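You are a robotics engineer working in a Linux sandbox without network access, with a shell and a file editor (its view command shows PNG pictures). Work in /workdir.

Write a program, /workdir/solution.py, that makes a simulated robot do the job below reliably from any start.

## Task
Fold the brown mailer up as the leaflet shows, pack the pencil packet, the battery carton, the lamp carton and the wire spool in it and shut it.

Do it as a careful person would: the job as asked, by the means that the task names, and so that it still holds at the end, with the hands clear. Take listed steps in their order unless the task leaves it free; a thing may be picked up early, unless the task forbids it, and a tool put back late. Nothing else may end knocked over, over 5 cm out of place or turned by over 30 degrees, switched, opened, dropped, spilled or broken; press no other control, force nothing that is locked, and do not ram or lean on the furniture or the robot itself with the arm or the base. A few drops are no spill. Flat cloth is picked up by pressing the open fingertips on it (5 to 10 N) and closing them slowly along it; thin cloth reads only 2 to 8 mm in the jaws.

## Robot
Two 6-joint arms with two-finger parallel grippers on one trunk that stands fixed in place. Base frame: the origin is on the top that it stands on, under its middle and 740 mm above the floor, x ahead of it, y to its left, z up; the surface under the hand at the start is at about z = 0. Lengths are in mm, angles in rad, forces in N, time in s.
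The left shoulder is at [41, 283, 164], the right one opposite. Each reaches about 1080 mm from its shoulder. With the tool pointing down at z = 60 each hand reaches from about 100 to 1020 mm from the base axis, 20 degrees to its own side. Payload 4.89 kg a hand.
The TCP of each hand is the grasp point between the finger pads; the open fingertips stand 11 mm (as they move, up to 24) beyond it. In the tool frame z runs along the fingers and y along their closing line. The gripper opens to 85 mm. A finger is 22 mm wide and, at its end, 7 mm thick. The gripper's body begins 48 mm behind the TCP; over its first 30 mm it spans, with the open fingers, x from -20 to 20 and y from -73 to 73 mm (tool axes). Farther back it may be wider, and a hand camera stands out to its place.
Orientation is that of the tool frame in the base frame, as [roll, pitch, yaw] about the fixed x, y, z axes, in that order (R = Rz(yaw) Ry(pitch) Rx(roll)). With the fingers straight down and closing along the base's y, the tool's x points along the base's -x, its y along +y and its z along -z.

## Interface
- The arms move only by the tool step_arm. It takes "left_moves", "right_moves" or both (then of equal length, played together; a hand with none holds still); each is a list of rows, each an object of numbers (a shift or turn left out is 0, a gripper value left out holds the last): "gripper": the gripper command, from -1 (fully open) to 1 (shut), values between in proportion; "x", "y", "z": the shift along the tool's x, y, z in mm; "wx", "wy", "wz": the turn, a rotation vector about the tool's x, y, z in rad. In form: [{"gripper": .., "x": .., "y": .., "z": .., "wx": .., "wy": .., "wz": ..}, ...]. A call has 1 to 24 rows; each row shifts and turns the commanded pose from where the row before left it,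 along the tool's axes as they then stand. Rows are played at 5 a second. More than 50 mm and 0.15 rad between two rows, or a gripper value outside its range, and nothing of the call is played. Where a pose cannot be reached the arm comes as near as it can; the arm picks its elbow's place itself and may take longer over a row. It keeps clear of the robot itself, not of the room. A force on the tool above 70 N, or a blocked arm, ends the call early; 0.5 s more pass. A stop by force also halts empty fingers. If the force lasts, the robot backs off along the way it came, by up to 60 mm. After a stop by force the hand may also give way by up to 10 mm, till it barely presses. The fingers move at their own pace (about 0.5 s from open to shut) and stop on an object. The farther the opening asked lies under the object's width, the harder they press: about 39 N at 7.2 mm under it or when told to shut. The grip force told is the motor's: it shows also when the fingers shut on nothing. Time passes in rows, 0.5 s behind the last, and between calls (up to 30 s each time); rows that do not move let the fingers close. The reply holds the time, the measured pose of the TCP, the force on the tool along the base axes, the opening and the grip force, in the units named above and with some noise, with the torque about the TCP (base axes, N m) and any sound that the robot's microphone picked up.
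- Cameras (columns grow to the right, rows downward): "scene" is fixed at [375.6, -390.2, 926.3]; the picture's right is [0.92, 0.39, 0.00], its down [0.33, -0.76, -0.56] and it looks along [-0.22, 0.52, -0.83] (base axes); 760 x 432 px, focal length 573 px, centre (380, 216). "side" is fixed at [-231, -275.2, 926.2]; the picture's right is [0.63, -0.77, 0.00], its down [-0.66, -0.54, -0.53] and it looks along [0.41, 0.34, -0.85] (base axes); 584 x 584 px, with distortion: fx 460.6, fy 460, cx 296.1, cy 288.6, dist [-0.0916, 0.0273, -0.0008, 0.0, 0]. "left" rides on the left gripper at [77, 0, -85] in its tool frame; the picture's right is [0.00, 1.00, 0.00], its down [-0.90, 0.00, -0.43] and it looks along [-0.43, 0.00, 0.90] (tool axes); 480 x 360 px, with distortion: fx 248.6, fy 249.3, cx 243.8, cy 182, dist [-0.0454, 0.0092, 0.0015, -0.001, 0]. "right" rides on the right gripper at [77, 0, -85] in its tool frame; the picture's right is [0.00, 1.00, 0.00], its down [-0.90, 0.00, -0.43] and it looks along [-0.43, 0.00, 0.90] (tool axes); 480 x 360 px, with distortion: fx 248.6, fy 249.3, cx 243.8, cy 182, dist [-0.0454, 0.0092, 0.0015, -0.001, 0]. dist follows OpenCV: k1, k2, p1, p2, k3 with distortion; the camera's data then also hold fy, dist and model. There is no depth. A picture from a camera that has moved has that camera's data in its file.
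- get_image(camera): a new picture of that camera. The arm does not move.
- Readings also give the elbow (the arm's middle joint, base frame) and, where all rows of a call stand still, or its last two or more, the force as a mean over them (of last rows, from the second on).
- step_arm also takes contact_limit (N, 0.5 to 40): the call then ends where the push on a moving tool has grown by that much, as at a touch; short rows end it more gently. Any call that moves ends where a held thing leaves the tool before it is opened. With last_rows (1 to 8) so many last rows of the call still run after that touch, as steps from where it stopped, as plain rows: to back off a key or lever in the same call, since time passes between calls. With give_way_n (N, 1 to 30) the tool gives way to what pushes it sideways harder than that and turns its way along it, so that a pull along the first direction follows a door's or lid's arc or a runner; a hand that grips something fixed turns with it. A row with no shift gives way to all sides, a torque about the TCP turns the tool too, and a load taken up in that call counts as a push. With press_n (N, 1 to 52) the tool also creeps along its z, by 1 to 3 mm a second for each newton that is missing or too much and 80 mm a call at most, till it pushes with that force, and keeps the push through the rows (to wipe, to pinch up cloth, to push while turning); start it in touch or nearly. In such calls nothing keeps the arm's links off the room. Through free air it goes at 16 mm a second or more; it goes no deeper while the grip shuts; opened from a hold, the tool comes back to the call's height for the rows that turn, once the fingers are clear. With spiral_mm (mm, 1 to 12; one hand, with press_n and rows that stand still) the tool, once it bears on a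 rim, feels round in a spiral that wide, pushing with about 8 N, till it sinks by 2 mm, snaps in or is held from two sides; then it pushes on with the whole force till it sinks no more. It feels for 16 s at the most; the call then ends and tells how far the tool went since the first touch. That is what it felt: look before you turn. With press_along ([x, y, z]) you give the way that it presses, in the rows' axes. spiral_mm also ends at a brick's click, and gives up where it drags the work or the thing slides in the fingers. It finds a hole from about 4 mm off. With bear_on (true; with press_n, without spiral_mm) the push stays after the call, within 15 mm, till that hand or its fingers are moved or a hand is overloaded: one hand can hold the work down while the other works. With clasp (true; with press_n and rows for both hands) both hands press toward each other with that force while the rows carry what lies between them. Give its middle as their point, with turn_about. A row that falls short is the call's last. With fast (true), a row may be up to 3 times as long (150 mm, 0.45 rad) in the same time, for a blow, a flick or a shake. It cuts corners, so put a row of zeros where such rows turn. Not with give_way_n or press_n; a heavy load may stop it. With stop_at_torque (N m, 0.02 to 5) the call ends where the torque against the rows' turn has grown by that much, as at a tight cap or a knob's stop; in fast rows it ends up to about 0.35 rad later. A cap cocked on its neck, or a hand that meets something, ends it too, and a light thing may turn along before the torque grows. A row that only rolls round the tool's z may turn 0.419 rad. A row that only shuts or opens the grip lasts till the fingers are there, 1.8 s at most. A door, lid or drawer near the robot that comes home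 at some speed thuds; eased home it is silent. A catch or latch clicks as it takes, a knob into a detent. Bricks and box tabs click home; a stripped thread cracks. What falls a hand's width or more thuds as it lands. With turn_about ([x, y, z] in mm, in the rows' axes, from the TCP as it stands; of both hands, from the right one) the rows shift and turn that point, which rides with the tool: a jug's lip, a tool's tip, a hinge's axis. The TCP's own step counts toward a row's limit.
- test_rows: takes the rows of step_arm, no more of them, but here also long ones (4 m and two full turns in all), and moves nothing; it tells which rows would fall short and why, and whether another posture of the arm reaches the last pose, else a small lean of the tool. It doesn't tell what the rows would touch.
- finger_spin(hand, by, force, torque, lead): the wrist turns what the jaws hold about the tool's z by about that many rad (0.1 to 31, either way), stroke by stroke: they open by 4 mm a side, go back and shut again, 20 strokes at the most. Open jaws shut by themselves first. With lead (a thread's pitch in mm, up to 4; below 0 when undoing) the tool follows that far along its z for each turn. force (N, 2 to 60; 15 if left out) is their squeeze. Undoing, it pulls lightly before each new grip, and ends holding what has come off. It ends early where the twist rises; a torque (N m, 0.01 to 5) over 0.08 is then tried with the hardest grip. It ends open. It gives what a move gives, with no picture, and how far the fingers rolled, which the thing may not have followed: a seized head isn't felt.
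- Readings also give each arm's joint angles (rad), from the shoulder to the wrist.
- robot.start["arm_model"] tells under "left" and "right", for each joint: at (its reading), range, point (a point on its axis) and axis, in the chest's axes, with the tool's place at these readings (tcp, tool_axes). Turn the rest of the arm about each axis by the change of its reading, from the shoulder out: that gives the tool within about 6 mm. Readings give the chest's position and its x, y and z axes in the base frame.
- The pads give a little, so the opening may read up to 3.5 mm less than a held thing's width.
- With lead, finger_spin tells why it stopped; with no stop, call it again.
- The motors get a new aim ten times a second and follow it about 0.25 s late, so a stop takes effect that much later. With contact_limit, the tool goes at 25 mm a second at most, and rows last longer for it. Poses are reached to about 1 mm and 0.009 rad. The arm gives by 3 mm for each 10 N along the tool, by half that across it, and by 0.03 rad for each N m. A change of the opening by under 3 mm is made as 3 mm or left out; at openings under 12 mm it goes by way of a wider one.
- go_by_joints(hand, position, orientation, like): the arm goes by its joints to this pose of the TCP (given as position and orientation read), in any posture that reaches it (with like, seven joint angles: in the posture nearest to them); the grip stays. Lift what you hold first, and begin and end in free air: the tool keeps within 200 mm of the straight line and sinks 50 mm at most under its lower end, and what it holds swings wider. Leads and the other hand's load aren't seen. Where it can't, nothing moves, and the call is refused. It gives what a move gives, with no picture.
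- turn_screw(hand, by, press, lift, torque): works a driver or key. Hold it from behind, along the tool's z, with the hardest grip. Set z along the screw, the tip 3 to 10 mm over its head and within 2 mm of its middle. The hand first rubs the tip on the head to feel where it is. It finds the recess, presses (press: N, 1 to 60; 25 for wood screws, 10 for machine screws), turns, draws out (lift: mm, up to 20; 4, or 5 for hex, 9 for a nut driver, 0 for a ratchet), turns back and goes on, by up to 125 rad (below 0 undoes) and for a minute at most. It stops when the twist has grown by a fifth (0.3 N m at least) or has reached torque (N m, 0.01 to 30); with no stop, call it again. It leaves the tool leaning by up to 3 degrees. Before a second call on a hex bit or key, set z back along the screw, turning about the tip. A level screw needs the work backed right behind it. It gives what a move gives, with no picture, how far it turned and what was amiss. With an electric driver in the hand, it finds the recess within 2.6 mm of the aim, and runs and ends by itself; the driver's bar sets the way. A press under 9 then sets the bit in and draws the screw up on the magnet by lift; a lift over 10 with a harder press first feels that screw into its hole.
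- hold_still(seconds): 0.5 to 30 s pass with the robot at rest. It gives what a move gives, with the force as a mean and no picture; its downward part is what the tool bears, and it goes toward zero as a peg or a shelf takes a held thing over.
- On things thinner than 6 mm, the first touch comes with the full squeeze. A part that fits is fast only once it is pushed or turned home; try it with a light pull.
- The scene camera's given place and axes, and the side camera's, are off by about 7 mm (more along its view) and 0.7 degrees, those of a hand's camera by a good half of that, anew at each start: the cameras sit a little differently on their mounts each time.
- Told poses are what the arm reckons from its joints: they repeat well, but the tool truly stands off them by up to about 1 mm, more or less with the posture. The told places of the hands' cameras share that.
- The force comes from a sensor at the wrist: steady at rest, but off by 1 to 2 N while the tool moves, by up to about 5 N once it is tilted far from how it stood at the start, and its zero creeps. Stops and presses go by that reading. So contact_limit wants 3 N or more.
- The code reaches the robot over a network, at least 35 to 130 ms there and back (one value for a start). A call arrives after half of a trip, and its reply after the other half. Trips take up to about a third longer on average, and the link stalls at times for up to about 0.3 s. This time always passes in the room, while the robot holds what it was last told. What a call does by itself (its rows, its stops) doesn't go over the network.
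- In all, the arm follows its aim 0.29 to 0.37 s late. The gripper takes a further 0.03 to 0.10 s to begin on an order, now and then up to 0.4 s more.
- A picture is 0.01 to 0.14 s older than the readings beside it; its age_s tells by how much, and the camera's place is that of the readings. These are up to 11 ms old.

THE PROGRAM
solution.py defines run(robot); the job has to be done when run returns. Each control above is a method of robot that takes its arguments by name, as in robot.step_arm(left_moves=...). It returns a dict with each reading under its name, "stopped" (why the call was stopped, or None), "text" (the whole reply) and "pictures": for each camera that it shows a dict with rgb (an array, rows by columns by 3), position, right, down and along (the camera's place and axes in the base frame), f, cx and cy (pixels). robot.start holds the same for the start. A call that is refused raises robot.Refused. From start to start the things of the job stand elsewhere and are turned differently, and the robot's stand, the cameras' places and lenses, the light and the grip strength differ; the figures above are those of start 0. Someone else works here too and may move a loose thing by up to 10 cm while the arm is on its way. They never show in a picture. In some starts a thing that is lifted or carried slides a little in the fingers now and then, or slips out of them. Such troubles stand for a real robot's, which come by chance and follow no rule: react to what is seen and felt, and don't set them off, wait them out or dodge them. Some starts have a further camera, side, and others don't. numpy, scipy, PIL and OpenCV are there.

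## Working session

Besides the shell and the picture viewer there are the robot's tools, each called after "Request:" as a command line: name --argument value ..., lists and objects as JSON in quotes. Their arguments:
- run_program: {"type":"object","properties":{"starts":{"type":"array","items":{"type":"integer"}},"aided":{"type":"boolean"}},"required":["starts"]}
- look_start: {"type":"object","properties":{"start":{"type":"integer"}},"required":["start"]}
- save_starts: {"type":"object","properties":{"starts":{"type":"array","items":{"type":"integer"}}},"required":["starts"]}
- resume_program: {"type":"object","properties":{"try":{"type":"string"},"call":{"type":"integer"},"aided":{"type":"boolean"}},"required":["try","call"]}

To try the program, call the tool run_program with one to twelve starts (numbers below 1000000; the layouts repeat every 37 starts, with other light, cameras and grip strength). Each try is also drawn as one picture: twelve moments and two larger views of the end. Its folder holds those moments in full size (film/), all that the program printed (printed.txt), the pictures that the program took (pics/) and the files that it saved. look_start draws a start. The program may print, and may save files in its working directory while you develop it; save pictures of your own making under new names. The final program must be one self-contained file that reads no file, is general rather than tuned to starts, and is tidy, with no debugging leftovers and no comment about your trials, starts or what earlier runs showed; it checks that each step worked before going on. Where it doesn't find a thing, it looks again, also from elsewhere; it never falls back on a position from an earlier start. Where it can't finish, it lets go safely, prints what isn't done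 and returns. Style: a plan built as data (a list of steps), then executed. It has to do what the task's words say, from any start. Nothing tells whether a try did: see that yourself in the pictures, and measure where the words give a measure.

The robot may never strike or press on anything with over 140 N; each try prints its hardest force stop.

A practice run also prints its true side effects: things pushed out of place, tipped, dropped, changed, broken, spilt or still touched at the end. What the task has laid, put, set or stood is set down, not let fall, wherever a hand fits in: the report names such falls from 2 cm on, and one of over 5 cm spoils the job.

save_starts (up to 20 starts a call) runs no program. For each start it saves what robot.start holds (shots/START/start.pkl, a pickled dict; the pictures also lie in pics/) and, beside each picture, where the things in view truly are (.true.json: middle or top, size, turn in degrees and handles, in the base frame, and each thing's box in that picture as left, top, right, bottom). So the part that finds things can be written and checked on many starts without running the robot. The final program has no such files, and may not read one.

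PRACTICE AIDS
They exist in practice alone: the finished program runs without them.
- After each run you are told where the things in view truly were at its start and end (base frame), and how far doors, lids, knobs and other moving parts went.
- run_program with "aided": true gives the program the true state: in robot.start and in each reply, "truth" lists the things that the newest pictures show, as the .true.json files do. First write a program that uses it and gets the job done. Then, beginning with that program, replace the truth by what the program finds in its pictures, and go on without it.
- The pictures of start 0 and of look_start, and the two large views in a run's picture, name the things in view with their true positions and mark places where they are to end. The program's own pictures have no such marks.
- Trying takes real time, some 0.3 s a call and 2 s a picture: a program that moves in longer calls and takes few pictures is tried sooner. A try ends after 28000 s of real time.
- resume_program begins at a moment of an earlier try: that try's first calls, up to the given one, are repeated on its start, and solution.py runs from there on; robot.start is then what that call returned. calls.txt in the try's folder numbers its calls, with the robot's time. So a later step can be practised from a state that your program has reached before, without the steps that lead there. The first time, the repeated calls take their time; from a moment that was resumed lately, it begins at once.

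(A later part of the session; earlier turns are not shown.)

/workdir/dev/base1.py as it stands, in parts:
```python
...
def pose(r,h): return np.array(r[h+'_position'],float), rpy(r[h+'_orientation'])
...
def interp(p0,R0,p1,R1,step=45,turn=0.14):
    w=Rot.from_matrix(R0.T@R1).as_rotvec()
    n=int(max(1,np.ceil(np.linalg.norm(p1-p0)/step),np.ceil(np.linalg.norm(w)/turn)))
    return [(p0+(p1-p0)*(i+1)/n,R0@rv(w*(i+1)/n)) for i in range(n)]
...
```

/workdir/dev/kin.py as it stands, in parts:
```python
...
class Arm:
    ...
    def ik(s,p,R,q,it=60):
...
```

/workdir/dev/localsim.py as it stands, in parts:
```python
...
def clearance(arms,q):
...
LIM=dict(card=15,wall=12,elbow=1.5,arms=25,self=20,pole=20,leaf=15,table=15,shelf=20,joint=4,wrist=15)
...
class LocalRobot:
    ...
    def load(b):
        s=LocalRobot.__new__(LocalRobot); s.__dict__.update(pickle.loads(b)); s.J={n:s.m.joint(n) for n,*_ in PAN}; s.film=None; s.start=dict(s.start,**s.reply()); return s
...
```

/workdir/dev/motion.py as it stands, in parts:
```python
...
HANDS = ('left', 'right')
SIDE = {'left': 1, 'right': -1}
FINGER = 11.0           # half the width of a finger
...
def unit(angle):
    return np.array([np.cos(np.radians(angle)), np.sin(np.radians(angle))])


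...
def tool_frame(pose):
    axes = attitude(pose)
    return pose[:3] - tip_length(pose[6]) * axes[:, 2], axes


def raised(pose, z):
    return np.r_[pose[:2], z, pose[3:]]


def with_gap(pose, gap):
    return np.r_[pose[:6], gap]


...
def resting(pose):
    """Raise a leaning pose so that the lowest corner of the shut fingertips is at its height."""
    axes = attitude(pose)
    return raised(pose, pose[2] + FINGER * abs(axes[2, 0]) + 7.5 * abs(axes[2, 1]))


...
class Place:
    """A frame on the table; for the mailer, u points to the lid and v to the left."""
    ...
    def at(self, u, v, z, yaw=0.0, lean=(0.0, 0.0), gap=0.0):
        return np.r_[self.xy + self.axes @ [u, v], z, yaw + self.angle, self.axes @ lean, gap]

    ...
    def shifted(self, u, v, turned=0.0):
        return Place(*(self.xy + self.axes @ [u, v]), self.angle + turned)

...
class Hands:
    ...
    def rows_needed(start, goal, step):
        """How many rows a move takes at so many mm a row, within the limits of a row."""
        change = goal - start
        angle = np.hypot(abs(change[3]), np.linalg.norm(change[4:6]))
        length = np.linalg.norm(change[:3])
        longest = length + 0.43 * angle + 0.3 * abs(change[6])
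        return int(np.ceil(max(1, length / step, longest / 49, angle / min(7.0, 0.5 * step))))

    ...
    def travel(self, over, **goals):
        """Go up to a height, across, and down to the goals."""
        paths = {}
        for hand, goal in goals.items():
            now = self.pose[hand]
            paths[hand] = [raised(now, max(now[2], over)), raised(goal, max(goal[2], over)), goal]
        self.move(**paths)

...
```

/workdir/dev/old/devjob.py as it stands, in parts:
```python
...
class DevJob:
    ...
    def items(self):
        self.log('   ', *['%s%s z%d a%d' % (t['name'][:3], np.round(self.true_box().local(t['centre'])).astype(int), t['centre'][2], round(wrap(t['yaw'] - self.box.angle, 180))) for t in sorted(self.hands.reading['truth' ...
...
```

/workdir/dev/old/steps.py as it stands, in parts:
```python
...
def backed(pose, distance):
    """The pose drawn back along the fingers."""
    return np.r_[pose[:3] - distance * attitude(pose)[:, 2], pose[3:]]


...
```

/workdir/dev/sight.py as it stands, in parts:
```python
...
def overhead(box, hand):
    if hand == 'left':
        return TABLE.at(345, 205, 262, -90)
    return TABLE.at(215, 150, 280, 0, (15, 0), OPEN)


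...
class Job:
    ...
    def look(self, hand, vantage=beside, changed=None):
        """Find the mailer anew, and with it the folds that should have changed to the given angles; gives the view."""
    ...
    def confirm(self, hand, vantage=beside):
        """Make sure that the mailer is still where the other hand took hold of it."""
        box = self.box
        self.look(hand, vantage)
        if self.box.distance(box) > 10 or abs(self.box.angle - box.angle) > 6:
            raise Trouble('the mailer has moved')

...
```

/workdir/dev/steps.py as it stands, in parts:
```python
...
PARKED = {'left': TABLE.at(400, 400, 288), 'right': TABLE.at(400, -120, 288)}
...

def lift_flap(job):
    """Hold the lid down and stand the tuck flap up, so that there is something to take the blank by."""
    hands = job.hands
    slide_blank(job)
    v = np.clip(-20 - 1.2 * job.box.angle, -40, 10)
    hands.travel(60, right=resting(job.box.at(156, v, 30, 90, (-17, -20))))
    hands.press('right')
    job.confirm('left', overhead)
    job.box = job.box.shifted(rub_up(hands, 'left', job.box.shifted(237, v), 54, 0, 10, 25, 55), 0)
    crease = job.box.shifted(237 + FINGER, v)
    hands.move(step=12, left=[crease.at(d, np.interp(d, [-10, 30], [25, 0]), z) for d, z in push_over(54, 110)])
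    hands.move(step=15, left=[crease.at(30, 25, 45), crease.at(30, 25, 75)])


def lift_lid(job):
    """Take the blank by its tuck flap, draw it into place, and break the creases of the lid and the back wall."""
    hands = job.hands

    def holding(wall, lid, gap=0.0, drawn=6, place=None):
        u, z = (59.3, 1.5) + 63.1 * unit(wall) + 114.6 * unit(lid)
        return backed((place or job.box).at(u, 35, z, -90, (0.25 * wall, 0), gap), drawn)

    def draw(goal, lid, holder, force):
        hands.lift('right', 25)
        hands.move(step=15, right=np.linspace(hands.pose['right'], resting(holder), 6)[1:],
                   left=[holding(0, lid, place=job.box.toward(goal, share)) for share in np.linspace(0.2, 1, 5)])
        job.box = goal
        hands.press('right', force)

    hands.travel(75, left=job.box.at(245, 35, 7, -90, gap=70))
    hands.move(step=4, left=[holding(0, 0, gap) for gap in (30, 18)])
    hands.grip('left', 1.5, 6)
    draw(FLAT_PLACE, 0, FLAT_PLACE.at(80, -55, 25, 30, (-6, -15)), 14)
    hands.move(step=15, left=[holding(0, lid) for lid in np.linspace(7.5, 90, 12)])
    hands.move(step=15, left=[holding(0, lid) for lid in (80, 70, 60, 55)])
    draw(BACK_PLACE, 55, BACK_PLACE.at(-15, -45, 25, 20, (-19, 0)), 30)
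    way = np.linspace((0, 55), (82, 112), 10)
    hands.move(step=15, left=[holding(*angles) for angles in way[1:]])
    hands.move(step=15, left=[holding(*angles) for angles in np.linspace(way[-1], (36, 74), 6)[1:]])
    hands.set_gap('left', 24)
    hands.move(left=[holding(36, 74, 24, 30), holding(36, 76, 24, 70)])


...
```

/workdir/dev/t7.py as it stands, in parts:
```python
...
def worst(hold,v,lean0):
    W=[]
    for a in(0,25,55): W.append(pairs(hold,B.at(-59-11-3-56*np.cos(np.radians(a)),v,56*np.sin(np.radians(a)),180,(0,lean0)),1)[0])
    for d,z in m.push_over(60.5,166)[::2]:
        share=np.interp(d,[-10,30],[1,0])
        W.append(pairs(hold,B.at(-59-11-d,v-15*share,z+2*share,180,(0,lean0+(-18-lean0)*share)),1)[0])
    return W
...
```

```bash
cd /workdir/dev && cat > k3.py <<'E'
"""dry kinematics of lift_flap + lift_lid over blank angles"""
import numpy as np, pickle, sys, types
from kin import Arm
from localsim import clearance, LIM
from multiprocessing import Pool
np.set_printoptions(precision=2,suppress=True,linewidth=200)
exec(open('motion.py').read()+open('sight.py').read()+open('steps.py').read())
d=pickle.load(open('/workdir/shots/0/start.pkl','rb'))
A={h:Arm(d['arm_model'][h]) for h in HANDS}
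def q_of(h,pose):
    q=A[h].at.copy(); start=np.array([515,220*SIDE[h],290,0,0,0,0.])
    for p in np.linspace(start,pose,8): q,e=A[h].ik(*tool_frame(p),q)
    return q
class Dry(Hands):
    def __init__(s,left,right):
        s.pose=dict(left=left,right=right); s.q={h:q_of(h,s.pose[h]) for h in HANDS}; s.worst={}; s.pressing=set(); s.qmax=0
    def move(s,step=45,touch=None,**paths):
        for goals in zip(*paths.values()):
            n=max(s.rows_needed(s.pose[h],g,45) for h,g in zip(paths,goals)); a=dict(s.pose)
            for k in range(1,n+1):
                for h,g in zip(paths,goals):
                    s.pose[h]=a[h]+(g-a[h])*k/n; s.q[h],e=A[h].ik(*tool_frame(s.pose[h]),s.q[h])
                    if e>.003: s.worst['IK']=(-1,h)
                s.qmax=max(s.qmax,abs(s.q['left'][2]))
                for key,v in clearance(A,s.q).items():
                    if key!='elbow' and v[0]<s.worst.get(key,(LIM[key],))[0]: s.worst[key]=v
    def grip(s,h,*a): s.pose[h]=with_gap(s.pose[h],0)
    def press(s,h,*a): s.move(**{h:[resting(raised(s.pose[h],3))]}); return 0
    def note(s):
        t='q%.2f '%s.qmax+' '.join(f'{k}={v[0]:.0f}({v[1]})' for k,v in s.worst.items()); s.worst={}; s.qmax=0; return t
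def rub_up(hands,hand,crease,length,yaw,force,first,top):
    f=lambda o,z: crease.at(FINGER+o,0,z,yaw)
    hands.travel(80,**{hand:f(length+6,20)}); hands.move(**{hand:[f(*length*unit(a)) for a in (0,25,55)]}); return 0
real_slide=slide_blank
def slide_blank(job): pass
def old_goal(a): return np.array([357-0.4*max(a,0)-291*unit(a)[0],200-0.6*a])
def one(arg):
    a,dx,dy=arg
    g=(blank_goal(a) if 'blank_goal' in globals() else old_goal(a))+(dx,dy)
    job=types.SimpleNamespace(box=Place(*g,a)); job.hands=h=Dry(PARKED['left'],overhead(job.box,'right'))
    job.confirm=job.look=lambda hand,v,*k: h.travel(110,**{hand:v(job.box,hand)})
    lift_flap(job); n1=h.note(); job.look('left',overhead); n2=h.note(); lift_lid(job)
    return '%d (%d %d) '%(a,*g)+n1+' | '+n2+' | '+h.note()
if __name__=='__main__':
    args=[(a,dx,dy) for a in eval(sys.argv[1]) for dx,dy in eval(sys.argv[2])]
    with Pool() as p: print('\n'.join(p.map(one,args)))
E
nproc; time python3 k3.py '(-40,-25,-10,0,10,20,25,30,40)' '((0,0),(-9,16),(9,-16))'; grep -n "def overhead" -A8 sight.py
```

```text
2
-40 (134 224) q2.30 arms=12(cam-rear) | q2.11  | q2.48 arms=20(knuck-knuck)
-40 (125 240) q2.35 arms=12(cam-rear) | q2.15  | q2.48 arms=20(knuck-knuck)
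-40 (143 208) q2.26 leaf=8(l:rear) arms=12(cam-rear) | q2.09  | q2.48 arms=20(knuck-knuck)
-25 (93 215) q2.42 arms=12(cam-rear) | q2.22  | q2.48 arms=20(knuck-knuck)
-25 (84 231) q2.46 arms=12(cam-rear) | q2.26  | q2.50 arms=20(knuck-knuck)
-25 (102 199) q2.38 arms=12(cam-rear) | q2.18  | q2.48 arms=20(knuck-knuck)
-10 (70 206) q2.51 arms=12(cam-rear) | q2.31  | q2.57 
-10 (61 222) q2.55 arms=12(cam-rear) | q2.35  | q2.61 
-10 (79 190) q2.46 arms=12(cam-rear) | q2.27  | q2.53 
0 (66 200) q2.55 arms=12(cam-rear) | q2.36  | q2.64 
0 (57 216) q2.59 arms=12(cam-rear) | q2.39  | q2.68 
0 (75 184) q2.51 arms=12(cam-rear) | q2.32  | q2.60 
10 (66 194) q2.59 arms=12(cam-rear) | q2.40  | q2.70 
10 (57 210) q2.62 arms=12(cam-rear) | q2.43  | q2.74 
10 (75 178) q2.55 arms=12(cam-rear) | q2.37  | q2.67 
20 (75 188) q2.62 arms=12(cam-rear) | q2.43  | q2.76 
20 (66 204) q2.65 arms=12(cam-rear) | q2.46  | q2.79 
20 (84 172) q2.58 leaf=12(l:rear) arms=12(cam-rear) | q2.40  | q2.72 
25 (83 185) q2.63 arms=12(cam-rear) | q2.45  | q2.78 
25 (74 201) q2.67 arms=12(cam-rear) | q2.48  | q2.81 self=19(l:w1-base) joint=3(l:2)
25 (92 169) q2.60 leaf=9(l:rear) arms=12(cam-rear) | q2.42  | q2.74 
30 (92 182) q2.65 arms=12(cam-rear) | q2.47  | q2.80 joint=4(l:2)
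30 (83 198) q2.68 arms=12(cam-rear) | q2.49  | q2.82 self=12(l:w1-base) joint=2(l:2)
30 (101 166) q2.62 leaf=12(l:rear) arms=12(cam-rear) | q2.44  | q2.76 
40 (118 176) q2.67 arms=12(cam-rear) leaf=14(l:knuck) | q2.49  | q2.82 self=14(l:w1-base) joint=2(l:2)
40 (109 192) q2.70 arms=12(cam-rear) | q2.51  | q2.85 self=3(l:w1-base) joint=1(l:2)
40 (127 160) q2.64 leaf=6(l:knuck) arms=12(cam-rear) | q2.46  | q2.79 joint=4(l:2)
331:def overhead(box, hand):
332-    if hand == 'left':
333-        return TABLE.at(345, 205, 262, -90)
334-    return TABLE.at(215, 150, 280, 0, (15, 0), OPEN)
335-
336-
337-def beside(box, hand):
338-    return box.at(8, SIDE[hand] * 145, 170, 0, (4, 0))
339-
real	0m17.850s
user	0m30.714s
sys	0m0.124s
```

```bash
cd /workdir/dev && grep -n "def leafd" -B8 -A8 localsim.py | cut -c1-220; cp steps.py old/steps_v3.py; python3 - <<'E'
s=open('steps.py').read()
s=s.replace("""    def holding(wall, lid, gap=0.0, drawn=6, place=None):
        u, z = (59.3, 1.5) + 63.1 * unit(wall) + 114.6 * unit(lid)
        return backed((place or job.box).at(u, 35, z, -90, (0.25 * wall, 0), gap), drawn)
""","""    def outward(place):
        \"\"\"The lean that keeps the wrist away from the left shoulder when the blank is turned toward that.\"\"\"
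        return np.interp(place.angle, [0, 30], [0, 12])

    def holding(wall, lid, gap=0.0, drawn=6, place=None):
        place = place or job.box
        u, z = (59.3, 1.5) + 63.1 * unit(wall) + 114.6 * unit(lid)
        return backed(place.at(u, 35, z, -90, (0.25 * wall + outward(place), 0), gap), drawn)
""")
s=s.replace("""    hands.travel(75, left=job.box.at(245, 35, 7, -90, gap=70))
""","""    lean = outward(job.box)
    hands.travel(75, left=job.box.at(245, 35, 7 + 0.7 * lean, -90, (lean, 0), 70))
""")
open('steps.py','w').write(s)
E
python3 k3.py '(0,5,10,15,20,25,30,40,45)' '((0,0),(-9,16),(9,-16))'
```

```text
81-POLE={'pole':(np.array([0,0,80.]),np.array([-110,0,800.]),24),'polebase':(np.array([0,0,0.]),np.array([0,0,60.]),50),'bracket':(np.array([-70,0,90.]),np.array([30,0,90.]),28)}
82-def leaflets():
83-    L=[]
84-    for f in sorted(glob.glob('/workdir/shots/*/pics/000_side.true.json')):
85-        for t in json.load(open(f))['things']:
86-            if t['name']=='mailer leaflet': L.append((*t['centre'][:2],np.radians(t['yaw']+90)))
87-    return np.array(L)
88-LEAF=leaflets()
89:def leafd(P):
90-    d=P[:,None,:2]-LEAF[None,:,:2]; c,s=np.cos(LEAF[:,2]),np.sin(LEAF[:,2]); u=d[...,0]*c+d[...,1]*s; v=-d[...,0]*s+d[...,1]*c; z=P[:,2:3]
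91-    t=np.clip(((u+96)*96+z*265)/(96**2+265**2),0,1); du=u+96-96*t; dz=z-265*t
92-    inside=(du>0)&(z<265)
93-    return np.hypot(np.where(inside,0,np.hypot(du,dz)),np.maximum(abs(v)-210,0)).min(1)
94-SELF=[(a,b) for a in('w2','w3','cam','rear','knuck','fing') for b in('base','shoulder','upper')]+[('w1','base'),('w1','shoulder'),('cam','fore'),('w3','fore'),('cam','w1')]
95-def clearance(arms,q):
96-    C={h:caps(arms[h],q[h],h) for h in H}; out={}
97-    def put(k,v,n):
0 (66 200) q2.55 arms=12(cam-rear) | q2.36  | q2.64 
0 (57 216) q2.59 arms=12(cam-rear) | q2.39  | q2.68 
0 (75 184) q2.51 arms=12(cam-rear) | q2.32  | q2.60 
5 (65 197) q2.57 arms=12(cam-rear) | q2.38  | q2.65 
5 (56 213) q2.61 arms=12(cam-rear) | q2.42  | q2.69 
5 (74 181) q2.53 arms=12(cam-rear) | q2.35  | q2.61 
10 (66 194) q2.59 arms=12(cam-rear) | q2.40  | q2.66 
10 (57 210) q2.62 arms=12(cam-rear) | q2.43  | q2.70 
10 (75 178) q2.55 arms=12(cam-rear) | q2.37  | q2.62 
15 (69 191) q2.60 arms=12(cam-rear) | q2.42  | q2.67 
15 (60 207) q2.64 arms=12(cam-rear) | q2.45  | q2.70 
15 (78 175) q2.56 arms=12(cam-rear) | q2.38  | q2.63 
20 (75 188) q2.62 arms=12(cam-rear) | q2.43  | q2.68 
20 (66 204) q2.65 arms=12(cam-rear) | q2.46  | q2.71 
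20 (84 172) q2.58 leaf=12(l:rear) arms=12(cam-rear) | q2.40  | q2.64 
25 (83 185) q2.63 arms=12(cam-rear) | q2.45  | q2.68 
25 (74 201) q2.67 arms=12(cam-rear) | q2.48  | q2.71 
25 (92 169) q2.60 leaf=9(l:rear) arms=12(cam-rear) | q2.42  | q2.65 
30 (92 182) q2.65 arms=12(cam-rear) | q2.47  | q2.68 
30 (83 198) q2.68 arms=12(cam-rear) | q2.49  | q2.71 
30 (101 166) q2.62 leaf=12(l:rear) arms=12(cam-rear) | q2.44  | q2.65 
40 (118 176) q2.67 arms=12(cam-rear) leaf=14(l:knuck) | q2.49  | q2.71 
40 (109 192) q2.70 arms=12(cam-rear) | q2.51  | q2.73 
40 (127 160) q2.64 leaf=6(l:knuck) arms=12(cam-rear) | q2.46  | q2.69 
45 (133 173) q2.67 arms=12(cam-rear) | q2.49  | q2.72 
45 (124 189) q2.70 arms=12(cam-rear) | q2.51  | q2.74 
45 (142 157) q2.64 leaf=5(l:knuck) arms=12(cam-rear) | q2.47  | q2.70 leaf=12(l:knuck)
```

```bash
cd /workdir/dev && python3 - <<'E'
s=open('steps.py').read()
old=s[s.index("def lift_flap(job):"):s.index("    job.box = job.box.shifted(rub_up(hands, 'left'")]
new='''def hold_blank(job):
    """Draw the blank into place and hold its lid down; gives how far to the left of its middle it is held."""
    slide_blank(job)
    v = np.clip(-20 - 1.2 * job.box.angle, -40, 10)
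    job.hands.travel(60, right=resting(job.box.at(156, v, 30, 90, (-17, -20))))
    job.hands.press('right')
    job.confirm('left', overhead)
    return v


def lift_flap(job):
    """Hold the lid down and stand the tuck flap up, so that there is something to take the blank by."""
    hands = job.hands
    v = hold_blank(job)
'''
s=s.replace(old,new)
s=s.replace("""    lean = outward(job.box)
    hands.travel(75,""","""    if 'right' not in hands.pressing and max(job.folds['back wall'], job.folds['lid']) < 15:
        hold_blank(job)
    lean = outward(job.box)
    hands.travel(75,""")
open('steps.py','w').write(s)
E
diff old/steps_v3.py steps.py; UNTIL=6 ./mk dev
```

```text
152,154c152,153
< def lift_flap(job):
<     """Hold the lid down and stand the tuck flap up, so that there is something to take the blank by."""
<     hands = job.hands
---
> def hold_blank(job):
>     """Draw the blank into place and hold its lid down; gives how far to the left of its middle it is held."""
157,158c156,157
<     hands.travel(60, right=resting(job.box.at(156, v, 30, 90, (-17, -20))))
<     hands.press('right')
---
>     job.hands.travel(60, right=resting(job.box.at(156, v, 30, 90, (-17, -20))))
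>     job.hands.press('right')
159a159,165
>     return v
> 
> 
> def lift_flap(job):
>     """Hold the lid down and stand the tuck flap up, so that there is something to take the blank by."""
>     hands = job.hands
>     v = hold_blank(job)
169a176,179
>     def outward(place):
>         """The lean that keeps the wrist away from the left shoulder when the blank is turned toward that."""
>         return np.interp(place.angle, [0, 30], [0, 12])
> 
170a181
>         place = place or job.box
172c183
<         return backed((place or job.box).at(u, 35, z, -90, (0.25 * wall, 0), gap), drawn)
---
>         return backed(place.at(u, 35, z, -90, (0.25 * wall + outward(place), 0), gap), drawn)
181c192,195
<     hands.travel(75, left=job.box.at(245, 35, 7, -90, gap=70))
---
>     if 'right' not in hands.pressing and max(job.folds['back wall'], job.folds['lid']) < 15:
>         hold_blank(job)
>     lean = outward(job.box)
>     hands.travel(75, left=job.box.at(245, 35, 7 + 0.7 * lean, -90, (lean, 0), 70))
```

Request:
run_program --starts '[36,67,56]' --aided true

```text
start 36: the program ran to its end; ended at 186 s after 108 calls; force stops 0; side effects: none; picture: runs/117_start36/film.png
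truly, at the start (base frame, mm): brown mailer middle [50.0, 176.0, 2.0], turned -67.0 degrees; pencil packet middle [212.0, -155.0, 13.0], turned -88.0 degrees; brown mailer inside top [54.0, 178.0, 3.0], turned -67.0 degrees; battery carton middle [151.0, -143.0, 14.0], turned -96.0 degrees; lamp carton middle [87.0, -164.0, 13.0], turned -85.0 degrees; wire spool middle [22.0, -145.0, 14.0], turned -91.0 degrees; mailer leaflet middle [614.0, 178.0, 133.0], turned -93.0 degrees; calculator middle [620.0, -475.0, 10.0], turned -102.0 degrees; brown mailer right lid wing middle [259.0, 146.0, 2.0], turned to 0.0 degrees (shut 90.0, open 0.0); brown mailer tuck flap middle [293.0, 281.0, 2.0], turned to -0.0 degrees (shut 90.0, open 0.0); orange t-shirt middle [359.0, -441.0, 39.0], its own corners (two of the hem, then the upper outer ends) [[419.0, -417.0, 5.0], [368.0, -464.0, 5.0], [251.0, -431.0, 5.0], [334.0, -402.0, 5.0]], the middle of its top edge [343.0, -419.0, 80.0], 17% lying open; shirt tub middle [340.0, -455.0, 35.0], turned 0.0 degrees; grey work board middle [555.0, 155.0, 700.0], turned -90.0 degrees; brown mailer lid middle [215.0, 248.0, 2.0], turned to -0.0 degrees (shut 90.0, open 0.0); tower base middle [555.0, 155.0, 708.0], turned -90.0 degrees; brown mailer right back ear middle [180.0, 101.0, 2.0], turned to 0.0 degrees (shut 90.0, open 0.0)
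truly, at the end (base frame, mm): brown mailer middle [262.0, 193.0, 2.0], turned -104.0 degrees; pencil packet middle [212.0, -155.0, 13.0], turned -88.0 degrees; brown mailer inside top [266.0, 192.0, 3.0], turned -104.0 degrees; battery carton middle [151.0, -143.0, 14.0], turned -96.0 degrees; lamp carton middle [87.0, -164.0, 13.0], turned -85.0 degrees; wire spool middle [22.0, -145.0, 14.0], turned -91.0 degrees; brown mailer right lid wing middle [351.0, 56.0, 106.0], turned to 0.3 degrees (shut 90.0, open 0.0); brown mailer right back ear middle [306.0, 57.0, 26.0], turned to -9.6 degrees (shut 90.0, open 0.0); brown mailer left lid wing middle [406.0, 270.0, 106.0], turned to 0.1 degrees (shut 90.0, open 0.0); brown mailer right outer wall middle [229.0, 67.0, 2.0], turned to 0.0 degrees (shut 90.0, open 0.0); brown mailer right wall top middle [221.0, 33.0, 2.0], turned to 0.0 degrees (shut 90.0, open 0.0); brown mailer right inner wall middle [212.0, 0.0, 2.0], turned to -0.0 degrees (shut 90.0, open 0.0); brown mailer lid middle [378.0, 163.0, 105.0], turned to -6.7 degrees (shut 90.0, open 0.0); brown mailer tuck flap middle [424.0, 151.0, 176.0], turned to 0.6 degrees (shut 90.0, open 0.0); brown mailer right front ear middle [145.0, 97.0, 2.0], turned to 0.1 degrees (shut 90.0, open 0.0); brown mailer back wall middle [333.0, 174.0, 30.0], turned to 62.5 degrees (shut 90.0, open 0.0)
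truly, parts that move: brown mailer right lid wing turns from 90 (shut) to 0 (open) degrees: 0 at the start, 0 to 0.3 on the way, 0.3 at the end; brown mailer tuck flap turns from 90 (shut) to 0 (open) degrees: -0 at the start, -42.5 to 102 on the way, 0.6 at the end; brown mailer lid turns from 90 (shut) to 0 (open) degrees: -0 at the start, -58 to 88.9 on the way, -6.7 at the end; brown mailer right back ear turns from 90 (shut) to 0 (open) degrees: 0 at the start, -27 to 0.1 on the way, -9.6 at the end; brown mailer left lid wing turns from 90 (shut) to 0 (open) degrees: 0 at the start, 0 to 0.1 on the way, 0.1 at the end; brown mailer back wall turns from 90 (shut) to 0 (open) degrees: -0 at the start, -0.1 to 147.4 on the way, 62.5 at the end; brown mailer left back ear turns from 90 (shut) to 0 (open) degrees: 0 at the start, -27 to 0.1 on the way, -9.6 at the end; brown mailer right outer wall turns from 90 (shut) to 0 (open) degrees: -0 at the start, -0 to 0.1 on the way, 0 at the end

start 67: the program ran to its end; ended at 202 s after 117 calls; force stops 0; side effects: none; picture: runs/117_start67/film.png
truly, at the start (base frame, mm): brown mailer middle [100.0, 222.0, 2.0], turned -62.0 degrees; pencil packet middle [215.0, -165.0, 13.0], turned -87.0 degrees; brown mailer inside top [103.0, 223.0, 3.0], turned -62.0 degrees; battery carton middle [153.0, -153.0, 14.0], turned -95.0 degrees; lamp carton middle [90.0, -175.0, 13.0], turned -84.0 degrees; wire spool middle [25.0, -157.0, 14.0], turned -90.0 degrees; mailer leaflet middle [575.0, 141.0, 133.0], turned -98.0 degrees; brown mailer tuck flap middle [334.0, 345.0, 2.0], turned to -0.0 degrees (shut 90.0, open 0.0); calculator middle [620.0, -475.0, 10.0], turned -102.0 degrees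; orange t-shirt middle [359.0, -441.0, 39.0], its own corners (two of the hem, then the upper outer ends) [[419.0, -417.0, 5.0], [368.0, -464.0, 5.0], [251.0, -431.0, 5.0], [334.0, -402.0, 5.0]], the middle of its top edge [343.0, -419.0, 80.0], 17% lying open; brown mailer right lid wing middle [311.0, 208.0, 2.0], turned to 0.0 degrees (shut 90.0, open 0.0); brown mailer lid middle [258.0, 305.0, 2.0], turned to -0.0 degrees (shut 90.0, open 0.0); tower deck middle [554.0, 413.0, 702.0], turned -90.0 degrees; spacer sleeve middle [600.0, 325.0, 712.0], turned -90.0 degrees; shirt tub middle [340.0, -455.0, 35.0], turned 0.0 degrees; spacer sleeve middle [545.0, 325.0, 712.0], turned -90.0 degrees
truly, at the end (base frame, mm): brown mailer middle [260.0, 190.0, 2.0], turned -103.0 degrees; pencil packet middle [215.0, -165.0, 13.0], turned -87.0 degrees; brown mailer inside top [264.0, 189.0, 3.0], turned -103.0 degrees; battery carton middle [153.0, -153.0, 14.0], turned -95.0 degrees; lamp carton middle [90.0, -175.0, 13.0], turned -84.0 degrees; wire spool middle [25.0, -157.0, 14.0], turned -90.0 degrees; brown mailer right lid wing middle [353.0, 55.0, 105.0], turned to 0.3 degrees (shut 90.0, open 0.0); brown mailer right back ear middle [307.0, 55.0, 26.0], turned to -9.3 degrees (shut 90.0, open 0.0); brown mailer left lid wing middle [404.0, 269.0, 105.0], turned to 0.1 degrees (shut 90.0, open 0.0); brown mailer right outer wall middle [230.0, 64.0, 2.0], turned to 0.0 degrees (shut 90.0, open 0.0); brown mailer right wall top middle [222.0, 30.0, 2.0], turned to 0.0 degrees (shut 90.0, open 0.0); brown mailer lid middle [378.0, 162.0, 104.0], turned to -7.1 degrees (shut 90.0, open 0.0); brown mailer right inner wall middle [214.0, -4.0, 2.0], turned to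 -0.0 degrees (shut 90.0, open 0.0); brown mailer tuck flap middle [425.0, 151.0, 174.0], turned to 0.6 degrees (shut 90.0, open 0.0); brown mailer right front ear middle [145.0, 93.0, 2.0], turned to 0.1 degrees (shut 90.0, open 0.0); brown mailer back wall middle [332.0, 173.0, 30.0], turned to 62.1 degrees (shut 90.0, open 0.0)
truly, parts that move: brown mailer tuck flap turns from 90 (shut) to 0 (open) degrees: -0 at the start, -42.4 to 101.8 on the way, 0.6 at the end; brown mailer right lid wing turns from 90 (shut) to 0 (open) degrees: 0 at the start, -0.1 to 0.3 on the way, 0.3 at the end; brown mailer lid turns from 90 (shut) to 0 (open) degrees: -0 at the start, -58.2 to 88.9 on the way, -7.1 at the end; brown mailer right back ear turns from 90 (shut) to 0 (open) degrees: 0 at the start, -26.8 to 0.2 on the way, -9.3 at the end; brown mailer back wall turns from 90 (shut) to 0 (open) degrees: -0 at the start, -0.1 to 147.3 on the way, 62.1 at the end; brown mailer left lid wing turns from 90 (shut) to 0 (open) degrees: 0 at the start, 0 to 0.1 on the way, 0.1 at the end; brown mailer right inner wall turns from 90 (shut) to 0 (open) degrees: 0 at the start, 0 to 0 on the way, -0 at the end; brown mailer right outer wall turns from 90 (shut) to 0 (open) degrees: -0 at the start, -0 to 0.1 on the way, 0 at the end

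start 56: the program ran to its end; ended at 186 s after 107 calls; force stops 0; side effects: none; picture: runs/117_start56/film.png
truly, at the start (base frame, mm): brown mailer middle [119.0, 160.0, 2.0], turned -73.0 degrees; pencil packet middle [215.0, -165.0, 13.0], turned -87.0 degrees; brown mailer inside top [123.0, 161.0, 3.0], turned -73.0 degrees; battery carton middle [153.0, -153.0, 14.0], turned -95.0 degrees; lamp carton middle [90.0, -175.0, 13.0], turned -84.0 degrees; wire spool middle [25.0, -157.0, 14.0], turned -90.0 degrees; mailer leaflet middle [579.0, 161.0, 133.0], turned -95.0 degrees; brown mailer tuck flap middle [372.0, 237.0, 2.0], turned to -0.0 degrees (shut 90.0, open 0.0); calculator middle [620.0, -475.0, 10.0], turned -102.0 degrees; brown mailer right lid wing middle [324.0, 107.0, 2.0], turned to 0.0 degrees (shut 90.0, open 0.0); brown mailer lid middle [291.0, 212.0, 2.0], turned to -0.0 degrees (shut 90.0, open 0.0); brown mailer right back ear middle [240.0, 70.0, 2.0], turned to 0.0 degrees (shut 90.0, open 0.0); brown mailer left lid wing middle [259.0, 318.0, 2.0], turned to 0.0 degrees (shut 90.0, open 0.0); orange t-shirt middle [359.0, -441.0, 39.0], its own corners (two of the hem, then the upper outer ends) [[419.0, -417.0, 5.0], [368.0, -464.0, 5.0], [251.0, -431.0, 5.0], [334.0, -402.0, 5.0]], the middle of its top edge [343.0, -419.0, 80.0], 17% lying open; brown mailer back wall middle [206.0, 186.0, 2.0], turned to -0.0 degrees (shut 90.0, open 0.0); shirt tub middle [340.0, -455.0, 35.0], turned 0.0 degrees
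truly, at the end (base frame, mm): brown mailer middle [261.0, 193.0, 2.0], turned -104.0 degrees; pencil packet middle [215.0, -165.0, 13.0], turned -87.0 degrees; brown mailer inside top [265.0, 192.0, 3.0], turned -104.0 degrees; battery carton middle [153.0, -153.0, 14.0], turned -95.0 degrees; lamp carton middle [90.0, -175.0, 13.0], turned -84.0 degrees; wire spool middle [25.0, -157.0, 14.0], turned -90.0 degrees; brown mailer right lid wing middle [353.0, 57.0, 105.0], turned to 0.3 degrees (shut 90.0, open 0.0); brown mailer right back ear middle [307.0, 57.0, 26.0], turned to -9.2 degrees (shut 90.0, open 0.0); brown mailer left lid wing middle [405.0, 271.0, 105.0], turned to 0.1 degrees (shut 90.0, open 0.0); brown mailer right outer wall middle [230.0, 67.0, 2.0], turned to 0.0 degrees (shut 90.0, open 0.0); brown mailer right wall top middle [222.0, 33.0, 2.0], turned to 0.0 degrees (shut 90.0, open 0.0); brown mailer right inner wall middle [213.0, -1.0, 2.0], turned to -0.0 degrees (shut 90.0, open 0.0); brown mailer lid middle [379.0, 164.0, 104.0], turned to -6.2 degrees (shut 90.0, open 0.0); brown mailer tuck flap middle [425.0, 152.0, 175.0], turned to 0.4 degrees (shut 90.0, open 0.0); brown mailer right front ear middle [145.0, 96.0, 2.0], turned to 0.1 degrees (shut 90.0, open 0.0); brown mailer back wall middle [333.0, 175.0, 29.0], turned to 61.7 degrees (shut 90.0, open 0.0)
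truly, parts that move: brown mailer tuck flap turns from 90 (shut) to 0 (open) degrees: -0 at the start, -42.6 to 102.2 on the way, 0.4 at the end; brown mailer right lid wing turns from 90 (shut) to 0 (open) degrees: 0 at the start, 0 to 0.3 on the way, 0.3 at the end; brown mailer lid turns from 90 (shut) to 0 (open) degrees: -0 at the start, -57.3 to 88.8 on the way, -6.2 at the end; brown mailer right back ear turns from 90 (shut) to 0 (open) degrees: 0 at the start, -25.7 to 0.2 on the way, -9.2 at the end; brown mailer left lid wing turns from 90 (shut) to 0 (open) degrees: 0 at the start, 0 to 0.1 on the way, 0.1 at the end; brown mailer back wall turns from 90 (shut) to 0 (open) degrees: -0 at the start, -0.1 to 147 on the way, 61.7 at the end; brown mailer left back ear turns from 90 (shut) to 0 (open) degrees: 0 at the start, -25.7 to 0.1 on the way, -9.2 at the end; brown mailer right inner wall turns from 90 (shut) to 0 (open) degrees: 0 at the start, 0 to 0 on the way, -0 at the end
```

```bash
cd /workdir/dev && ./T 20 '^S0[2-5]|TROUBLE|FAULT|STOP|DRIFT' 160 117; grep -E ' s03 ' ../runs/117_start36/watch.txt | cut -c1-170 | head -16
```

```text
== 117_start36
S02 ok lift the tuck flap call 68 t108 F20 tf=49/50
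S03 ok lift the lid and the back wall call 90 t148 F32 bw=33/33 l=38/38 tf=5/6
S04 ok fold the back wall call 99 t172 F31 bw=70/69 l=-8/-6 tf=-0/1 lbe=-13/- rbe=-10/-12
S05 ok push the box out call 108 t186 F2 
== 117_start56
S02 ok lift the tuck flap call 66 t107 F19 tf=49/50
S03 ok lift the lid and the back wall call 89 t147 F29 bw=33/33 l=38/37 tf=5/6
 DRIFT left [0.1 -1.5 0.2 0 -0.2 0.1]
S04 ok fold the back wall call 98 t172 F29 bw=70/69 l=-7/-6 tf=-0/0 lbe=-11/- rbe=-11/-11
S05 ok push the box out call 107 t185 F1 
== 117_start67
S02 ok lift the tuck flap call 76 t122 F20 tf=49/50
S03 ok lift the lid and the back wall call 99 t163 F31 bw=33/33 l=38/37 tf=4/6
S04 ok fold the back wall call 108 t187 F29 bw=70/69 l=-7/-7 tf=-0/1 lbe=-12/- rbe=-12/-12
S05 ok push the box out call 117 t202 F1 
69 s03 lift_lid L[244.8  35.6  13.8] F[0 0 0] F[-3 -1 19] w70/0 [-1  2  0] bw=-0.1 lbe=0 lw=0 l=0 rbe=0 riw=-0 row=0 rwt=0 rw=0 tf=50
70 s03 lift_lid L[238.7  35.3   7.2] F[ 1 -1  0] F[-2 -1 19] w18/0 [-1  2  0] bw=-0.1 lbe=0 lw=0 l=0 rbe=0 riw=-0 row=0 rwt=0 rw=0 tf=68
71 s03 grip L[237.   35.2   7.5] F[-3 -2  3] F[-1 -1 19] w3/0 [-1  3  0] bw=-0.1 lbe=0 lw=0 l=0 rbe=0 riw=-0 row=0 rwt=0 rw=0 tf=79
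72 s03 draw R[154.4 -38.6  24.2] F[-1  0  2] F[ 2 -1  1] w3/0 [0 2 0] bw=-0.0 lbe=0 lw=0 l=0 rbe=0 riw=-0 row=0 rwt=0 rw=0 tf=79
73 s03 draw R[ 68.8 -92.3  28.7] L[ 248.  -114.     7.7] F[0 1 3] F[ 1 -1  1] w3/0 [ 38   2 -37] bw=-0.0 lbe=0 lw=0 l=-0 rbe=0 riw=-0 row=0 rwt=0 rw=0 tf=90
74 s03 press R[ 80.5 -55.    6.2] F[0 1 4] F[ 1 -1  6] w3/0 [1 2 0] bw=-0.0 lbe=0 lw=0 l=-0 rbe=0 riw=-0 row=0 rwt=0 rw=0 tf=90
75 s03 press R[ 80.6 -55.    5.9] F[1 0 2] F[ 1  0 12] w3/0 [1 2 0] bw=0.0 lbe=0 lw=0 l=0 rbe=0 riw=-0 row=0 rwt=0 rw=0 tf=90
76 s03 lift_lid L[122.8  35.7 122.2] F[ 3 -2  2] F[-1  0 12] w3/0 [-1  1  1] bw=0.1 lbe=0 lw=0 l=89 rbe=0 riw=-0 row=0 rwt=0 rw=0 tf=2
77 s03 lift_lid L[188.4  35.3 101.1] F[1 0 1] F[ 0 -1 13] w3/0 [0 2 0] bw=0.1 fw=90.0 lw=0 l=54 rbe=0 rfe=0 riw=-0 row=0 rwt=0 rw=0 tf=35
78 s03 draw R[ 80.6 -55.5  24.8] F[ 0  0 -1] F[ 1 -1  1] w3/0 [-1  2  0] bw=0.0 lbe=0 lw=0 l=54 rbe=0 riw=-0 row=0 rwt=0 rw=0 tf=36
79 s03 draw R[ 52.8 -32.2  28.7] L[258.6  41.3 100.4] F[0 0 0] F[0 0 1] w3/0 [66 15 -2] bw=0.9 fw=0.1 lw=0 l=52 rbe=0 rfe=0 riw=-0 row=0 rwt=0 tf=37
80 s03 press R[-14.4 -44.8   7.1] F[-1  0  0] F[ 0 -2  6] w3/0 [-3  2  0] bw=1.2 fw=0.1 lw=0 l=52 rbe=0 rfe=0 riw=-0 row=0 rwt=0 tf=37
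81 s03 press R[-14.4 -44.6   6.6] F[0 1 0] F[ 2 -6 28] w3/0 [-3  2  0] bw=1.3 fw=0.1 lw=0 l=52 rbe=0 rfe=0 riw=-0 row=0 rwt=0 tf=37
82 s03 press R[-14.4 -44.6   6.6] F[ 0 -1  0] F[ 2 -6 28] w3/0 [-3  2  0] bw=1.4 fw=0.1 lw=0 l=52 rbe=0 rfe=0 riw=-0 row=0 rwt=0 tf=37
83 s03 press R[-14.4 -44.7   6.6] F[0 1 0] F[-2  0 31] w3/0 [-3  2  0] bw=1.4 fw=0.1 lw=0 l=52 rbe=0 rfe=0 riw=-0 row=0 rwt=0 tf=37
84 s03 lift_lid L[ 28.3  35.7 174.2] F[ 3  1 -5] F[-1  0 32] w3/0 [-3  2  0] bw=76.9 fw=0.1 lw=0 l=36 rbe=0 rfe=0 row=0 rwt=0 rw=0 tf=-42
```

```bash
cd /workdir/dev && grep -n -B4 -A12 'TROUBLE 371' ../runs/114_start24/log.txt | cut -c1-170; grep -n "^def take" -A40 steps.py
```

```text
50-   thing 366 batt [ 157.5 -134.     4.1   83.7] 0.76 30 err [ 0.5  1.  -0.4] off None
51-   thing 366 lamp [  96.1 -155.6    4.1   97.9] 0.85 36 err [2.1 1.4 0.1] off None
52-   thing 366 wire [  31.7 -137.8    4.    98. ] 1.00 40 err [ 2.7  1.2 -0.5] off None
53-   STOP 369 stopped in row 9 (left hand): the force on the tool changed 
54:TROUBLE 371 the fingers could not get round the pencil packet [('pack', 1257), ('take', 1245)] clock: 679.4
55-head pan, tilt: [0.394, 1.253]
56-   679 at trouble (269 105|-6) tf=1 rw=-1 rfe=90 rbe=90 l=-14 L[0 0 0] R[ 0 -1  0] w0/0
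57-FAULT ['the fingers could not get round the pencil packet']
58-   look 376 l over_floor (271 106|-6) moved [-0.1 -0.3 -0. ] err [1.5 1.3 0.2] n295/0.98 x2
59-   look 379 l across_floor (270 105|-6) moved [-0.5 -1.1 -0.1] err [1.  0.2 0.2] n283/0.92 x2
60-FAULT ['the pencil packet is not in the box']
61-   DRIFT left [ 1.4 -0.3  1.   0.3  0.   0.2]
62-   thing 383 penc [ 221.1 -187.     4.    89.8] 0.98 32 err [ 0.1  2.  -0.5] off None
63-   thing 387 penc [ 221.5 -188.9    4.    89.3] 0.83 32 err [ 0.5  0.1 -0.5] off None
64-   thing 395 penc [279.8 135.1  80.2  -6.7] 0.72 32 err [ 1.8  0.1 -2.3] off [ 0.7 -0.1]
65-   STOP 397 stopped in row 7 (left hand): the force on the tool changed 
66-   look 402 l over_floor (271 106|-6) moved [0.5 1.4 0.1] err [1.5 1.6 0.2] n294/0.97 x2
528:def take(job, name, lean):
529-    """Grip a thing across its width, following it if it is moved meanwhile.
530-
531-    Gives its size, and how far its underside is below the fingertips."""
532-    hands = job.hands
533-    before, thing = None, seek(job, name)
534-    for _ in range(5):
535-        grasp = grasp_of(hands, thing, lean)
536-        if grasp is None:
537-            break
538-        hands.travel(75 if before else 110, left=raised(grasp, 75))
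539-        if before and thing.place.distance(before.place) < 8:
540-            hands.move(step=5, touch=6, left=[grasp])
541-            short = hands.pose['left'][2] - grasp[2]
542-            if short > 7:
543-                break
544-            if short > 0:
545-                hands.move(step=2, left=[raised(grasp, hands.measured('left')[2] + 1)])
546-            hands.grip('left', thing.size[1] - 4, thing.size[1] + 3)
547-            hands.carrying = True
548-            return thing.size, hands.pose['left'][2] - grasp[2] + 4
549-        before, thing = thing, find_thing(job.view('left'), name, TRAY_FLOOR) or seek(job, name)
550-    draw_clear(job, name)
551-    raise Trouble(f'the fingers could not get round the {name}')
552-
553-
554-def pack(job, name, u, v, lean, more_lean=0, turned=0):
555-    """Take a thing and lay it near (u, v) in the box, the hand leaning away from the nearer wall.
556-
557-    The round spool is taken with more lean and set down turned, which keeps the hand off the robot's stand."""
558-    hands = job.hands
559-
560-    def holding(place, z):
561-        return resting(place.at(0, 0, z, 0, (lean, 0)))
562-
563-    size, hanging = take(job, name, lean + more_lean)
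564-    spot, high = job.box.shifted(*free_spot(job, size, u, v), turned), CARRY_HEIGHT + hanging
565-    hands.travel(high, left=holding(spot.shifted(-60, -40), high))
566-    hands.move(left=[holding(spot, high)])
567-    spot = spot.shifted(-slipped(job, name, spot), 0)
568-    hands.move(step=20, left=[holding(spot, high), holding(spot, 26 + hanging)])
```

```bash
cd /workdir/dev && sed -n 42,50p ../runs/114_start24/log.txt | cut -c1-170; grep -E '^(36[4-9]|37[0-3]) ' ../runs/114_start24/watch.txt | cut -c1-110; sed -n '/^def seek/,/^def take/p' steps.py
```

```text
   look 342 l beside (270 107|-6) moved [0.2 1.7 0.1] err [1.3 0.8 0.1] n121/0.93 x2
   look 349 l over_floor (271 106|-6) moved [ 0.4 -0.1  0.2] err [1.6 1.7 0.3] n273/0.96 x2
S15 ok slide the box to the tray call 349 t648 F16 
   thing 353 penc [ 219.6 -145.9    4.    93.2] 1.00 32 err [ 0.6  2.1 -0.5] off None
   thing 357 penc [ 220.  -147.2    4.    93. ] 0.86 32 err [ 1.   0.8 -0.5] off None
   STOP 360 stopped in row 14 (left hand): the force on the tool changed
   DRIFT left [-1.3 -0.8 -0.3  0.  -0.3 -0.1]
   thing 364 penc [ 201.  -169.3    4.    89.9] 0.98 32 err [ 1.   1.7 -0.5] off None
   thing 366 batt [ 157.5 -134.     4.1   83.7] 0.76 30 err [ 0.5  1.  -0.4] off None
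365 s16 settle L[-101.8 -208.5  149.7] F[0 0 0] F[ 0 -1  0] w85/0 [-2 -2  0] bw=90.0 fw=89.3 l=-14 rbe=90 rfe=
368 s16 draw_clea L[ -41.  -282.    31.6] F[0 0 1] F[ 0 -1  0] w0/0 [-2 -2  0] bw=90.0 fw=89.4 l=-14 rbe=90 rf
369 s16 draw_clea L[ -41.3 -281.7   20.2] F[1 0 1] F[ 0 -1  0] w0/0 [-2 -2  0] bw=90.0 fw=89.4 l=-14 rbe=90 rf
370 s16 draw_clea L[ -12.3 -301.8   20.3] F[-2  2  6] F[ 0 -1  0] w0/0 [-2 -2  0] bw=90.0 fw=89.4 l=-14 rbe=90
371 s16 draw_clea L[ -12.6 -302.3   98.3] F[0 0 0] F[ 0 -1  0] w0/0 [-2 -2  0] bw=90.0 fw=89.4 l=-14 rbe=90 rf
372 s16 let_go L[ -13.2 -301.9  197.9] F[0 0 0] F[ 0 -1  0] w0/0 [-2 -2  0] bw=90.0 fw=89.4 l=-14 rbe=90 rfe=9
373 s16 let_go R[ 183.3 -139.5  292.1] F[0 0 0] F[-1 -1  0] w0/0 [-2 -2  0] bw=90.0 fw=89.4 l=-14 rbe=90 rfe=9
def seek(job, name):
    """Find a thing that is still to be packed, first on the tray and then round it."""
    job.hands.travel(130, left=job.box.at(-80, 0, 130, gap=OPEN))
    for pose in SEARCH_VIEWS:
        job.hands.move(left=[pose])
        thing = find_thing(job.view('left'), name, TRAY_FLOOR)
        if thing:
            return thing
    raise Trouble(f'the {name} was not found')


def free_spot(job, size, u, v):
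    """The spot near (u, v) on the floor of the box with the most room for a thing and the fingers beside it."""
    def fill(image, solid, value):
        pixels = solid[:len(solid) // 2, 1::-1] + np.array(image.shape[::-1]) // 2
        return cv2.fillConvexPoly(image, np.round(pixels).astype(np.int32), value)

    def outline(size):
        return disc(size[0], 0) if is_round(size) else block(*size)

    floor = fill(np.zeros((121, 201), np.uint8), block(112, 178, 0), 1)
    for thing in job.packed.values():
        turned = outline(thing.size) @ turn([0, 0, thing.place.angle - job.box.angle]).T
        fill(floor, turned + (*job.box.local(thing.place.xy), 0), 0)
    needed = fill(fill(np.zeros((101, 81), np.uint8), outline(size), 1), block(2 * FINGER, size[1] + 24, 0), 1)
    room = cv2.erode(cv2.distanceTransform(floor, cv2.DIST_L2, 5), needed, borderValue=0)
    us, vs = np.mgrid[-60:61, -100:101]
    merit = np.minimum(room, 4) - 0.15 * np.hypot(us - u, vs - v) - 100 * ((np.abs(us - u) > 8) | (np.abs(vs) > 35))
    return us.flat[merit.argmax()], vs.flat[merit.argmax()]


def draw_clear(job, name):
    """Press on a thing that the fingers cannot get round, and draw it away from what stands near it."""
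    hands, box = job.hands, job.box
    thing = seek(job, name)
    xy, top = thing.place.xy, thing.z + thing.size[2]
    view = job.view('left')
    neighbours = [find_thing(view, another, TRAY_FLOOR) for another in THINGS if another != name]
    near = [neighbour.place.xy for neighbour in neighbours if neighbour]
    near.append(box.at(*np.clip(box.local(xy), (-60, -98), (60, 98)), 0)[:2])
    shift = direction(ELBOW_ROOM - xy) / 100 ** 2
    shift += sum(direction(xy - point) / (1 + np.sum((xy - point) ** 2)) for point in near)
    pose = hands.first_in_reach('left', [resting(Place(*xy, angle).at(0, 0, top + 10, 0, (lean, 0)))
                                         for angle, lean in ((-60, 0), (-10, 30), (45, 45), (65, 30))])
    if pose is None:
        raise Trouble(f'the {name} lies out of reach')
    hands.travel(110, left=pose)
    if hands.move(step=2, touch=4, left=[raised(pose, pose[2] - 20)]):
        pose = raised(hands.pose['left'], hands.measured('left')[2] - 3)
        hands.move(step=8, left=[pose, pose + np.r_[35 * direction(shift), np.zeros(5)]])
    hands.move(left=[backed(hands.pose['left'], 80)])


def grasp_of(hands, thing, lean):
    """A pose within reach in which the open fingers stand on both sides of a thing's width; None if there is none."""
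    along = wrap(thing.place.angle + 90, 180) - 90
    angles = (20, 45, 70, -10, -40) if is_round(thing.size) else (along, along + 180)
    places = [Place(*thing.place.xy, angle) for angle in angles]
    return hands.first_in_reach('left', [resting(place.at(0, 0, TRAY_FLOOR + 4, 0, (lean, 0), thing.size[1] + 12))
                                         for place in places])


def take(job, name, lean):
```

```bash
cd /workdir/dev && ./mk final && cp ../solution.py old/final_v4.py && awk 'length>120' ../solution.py | wc -l
```

```text
0
```

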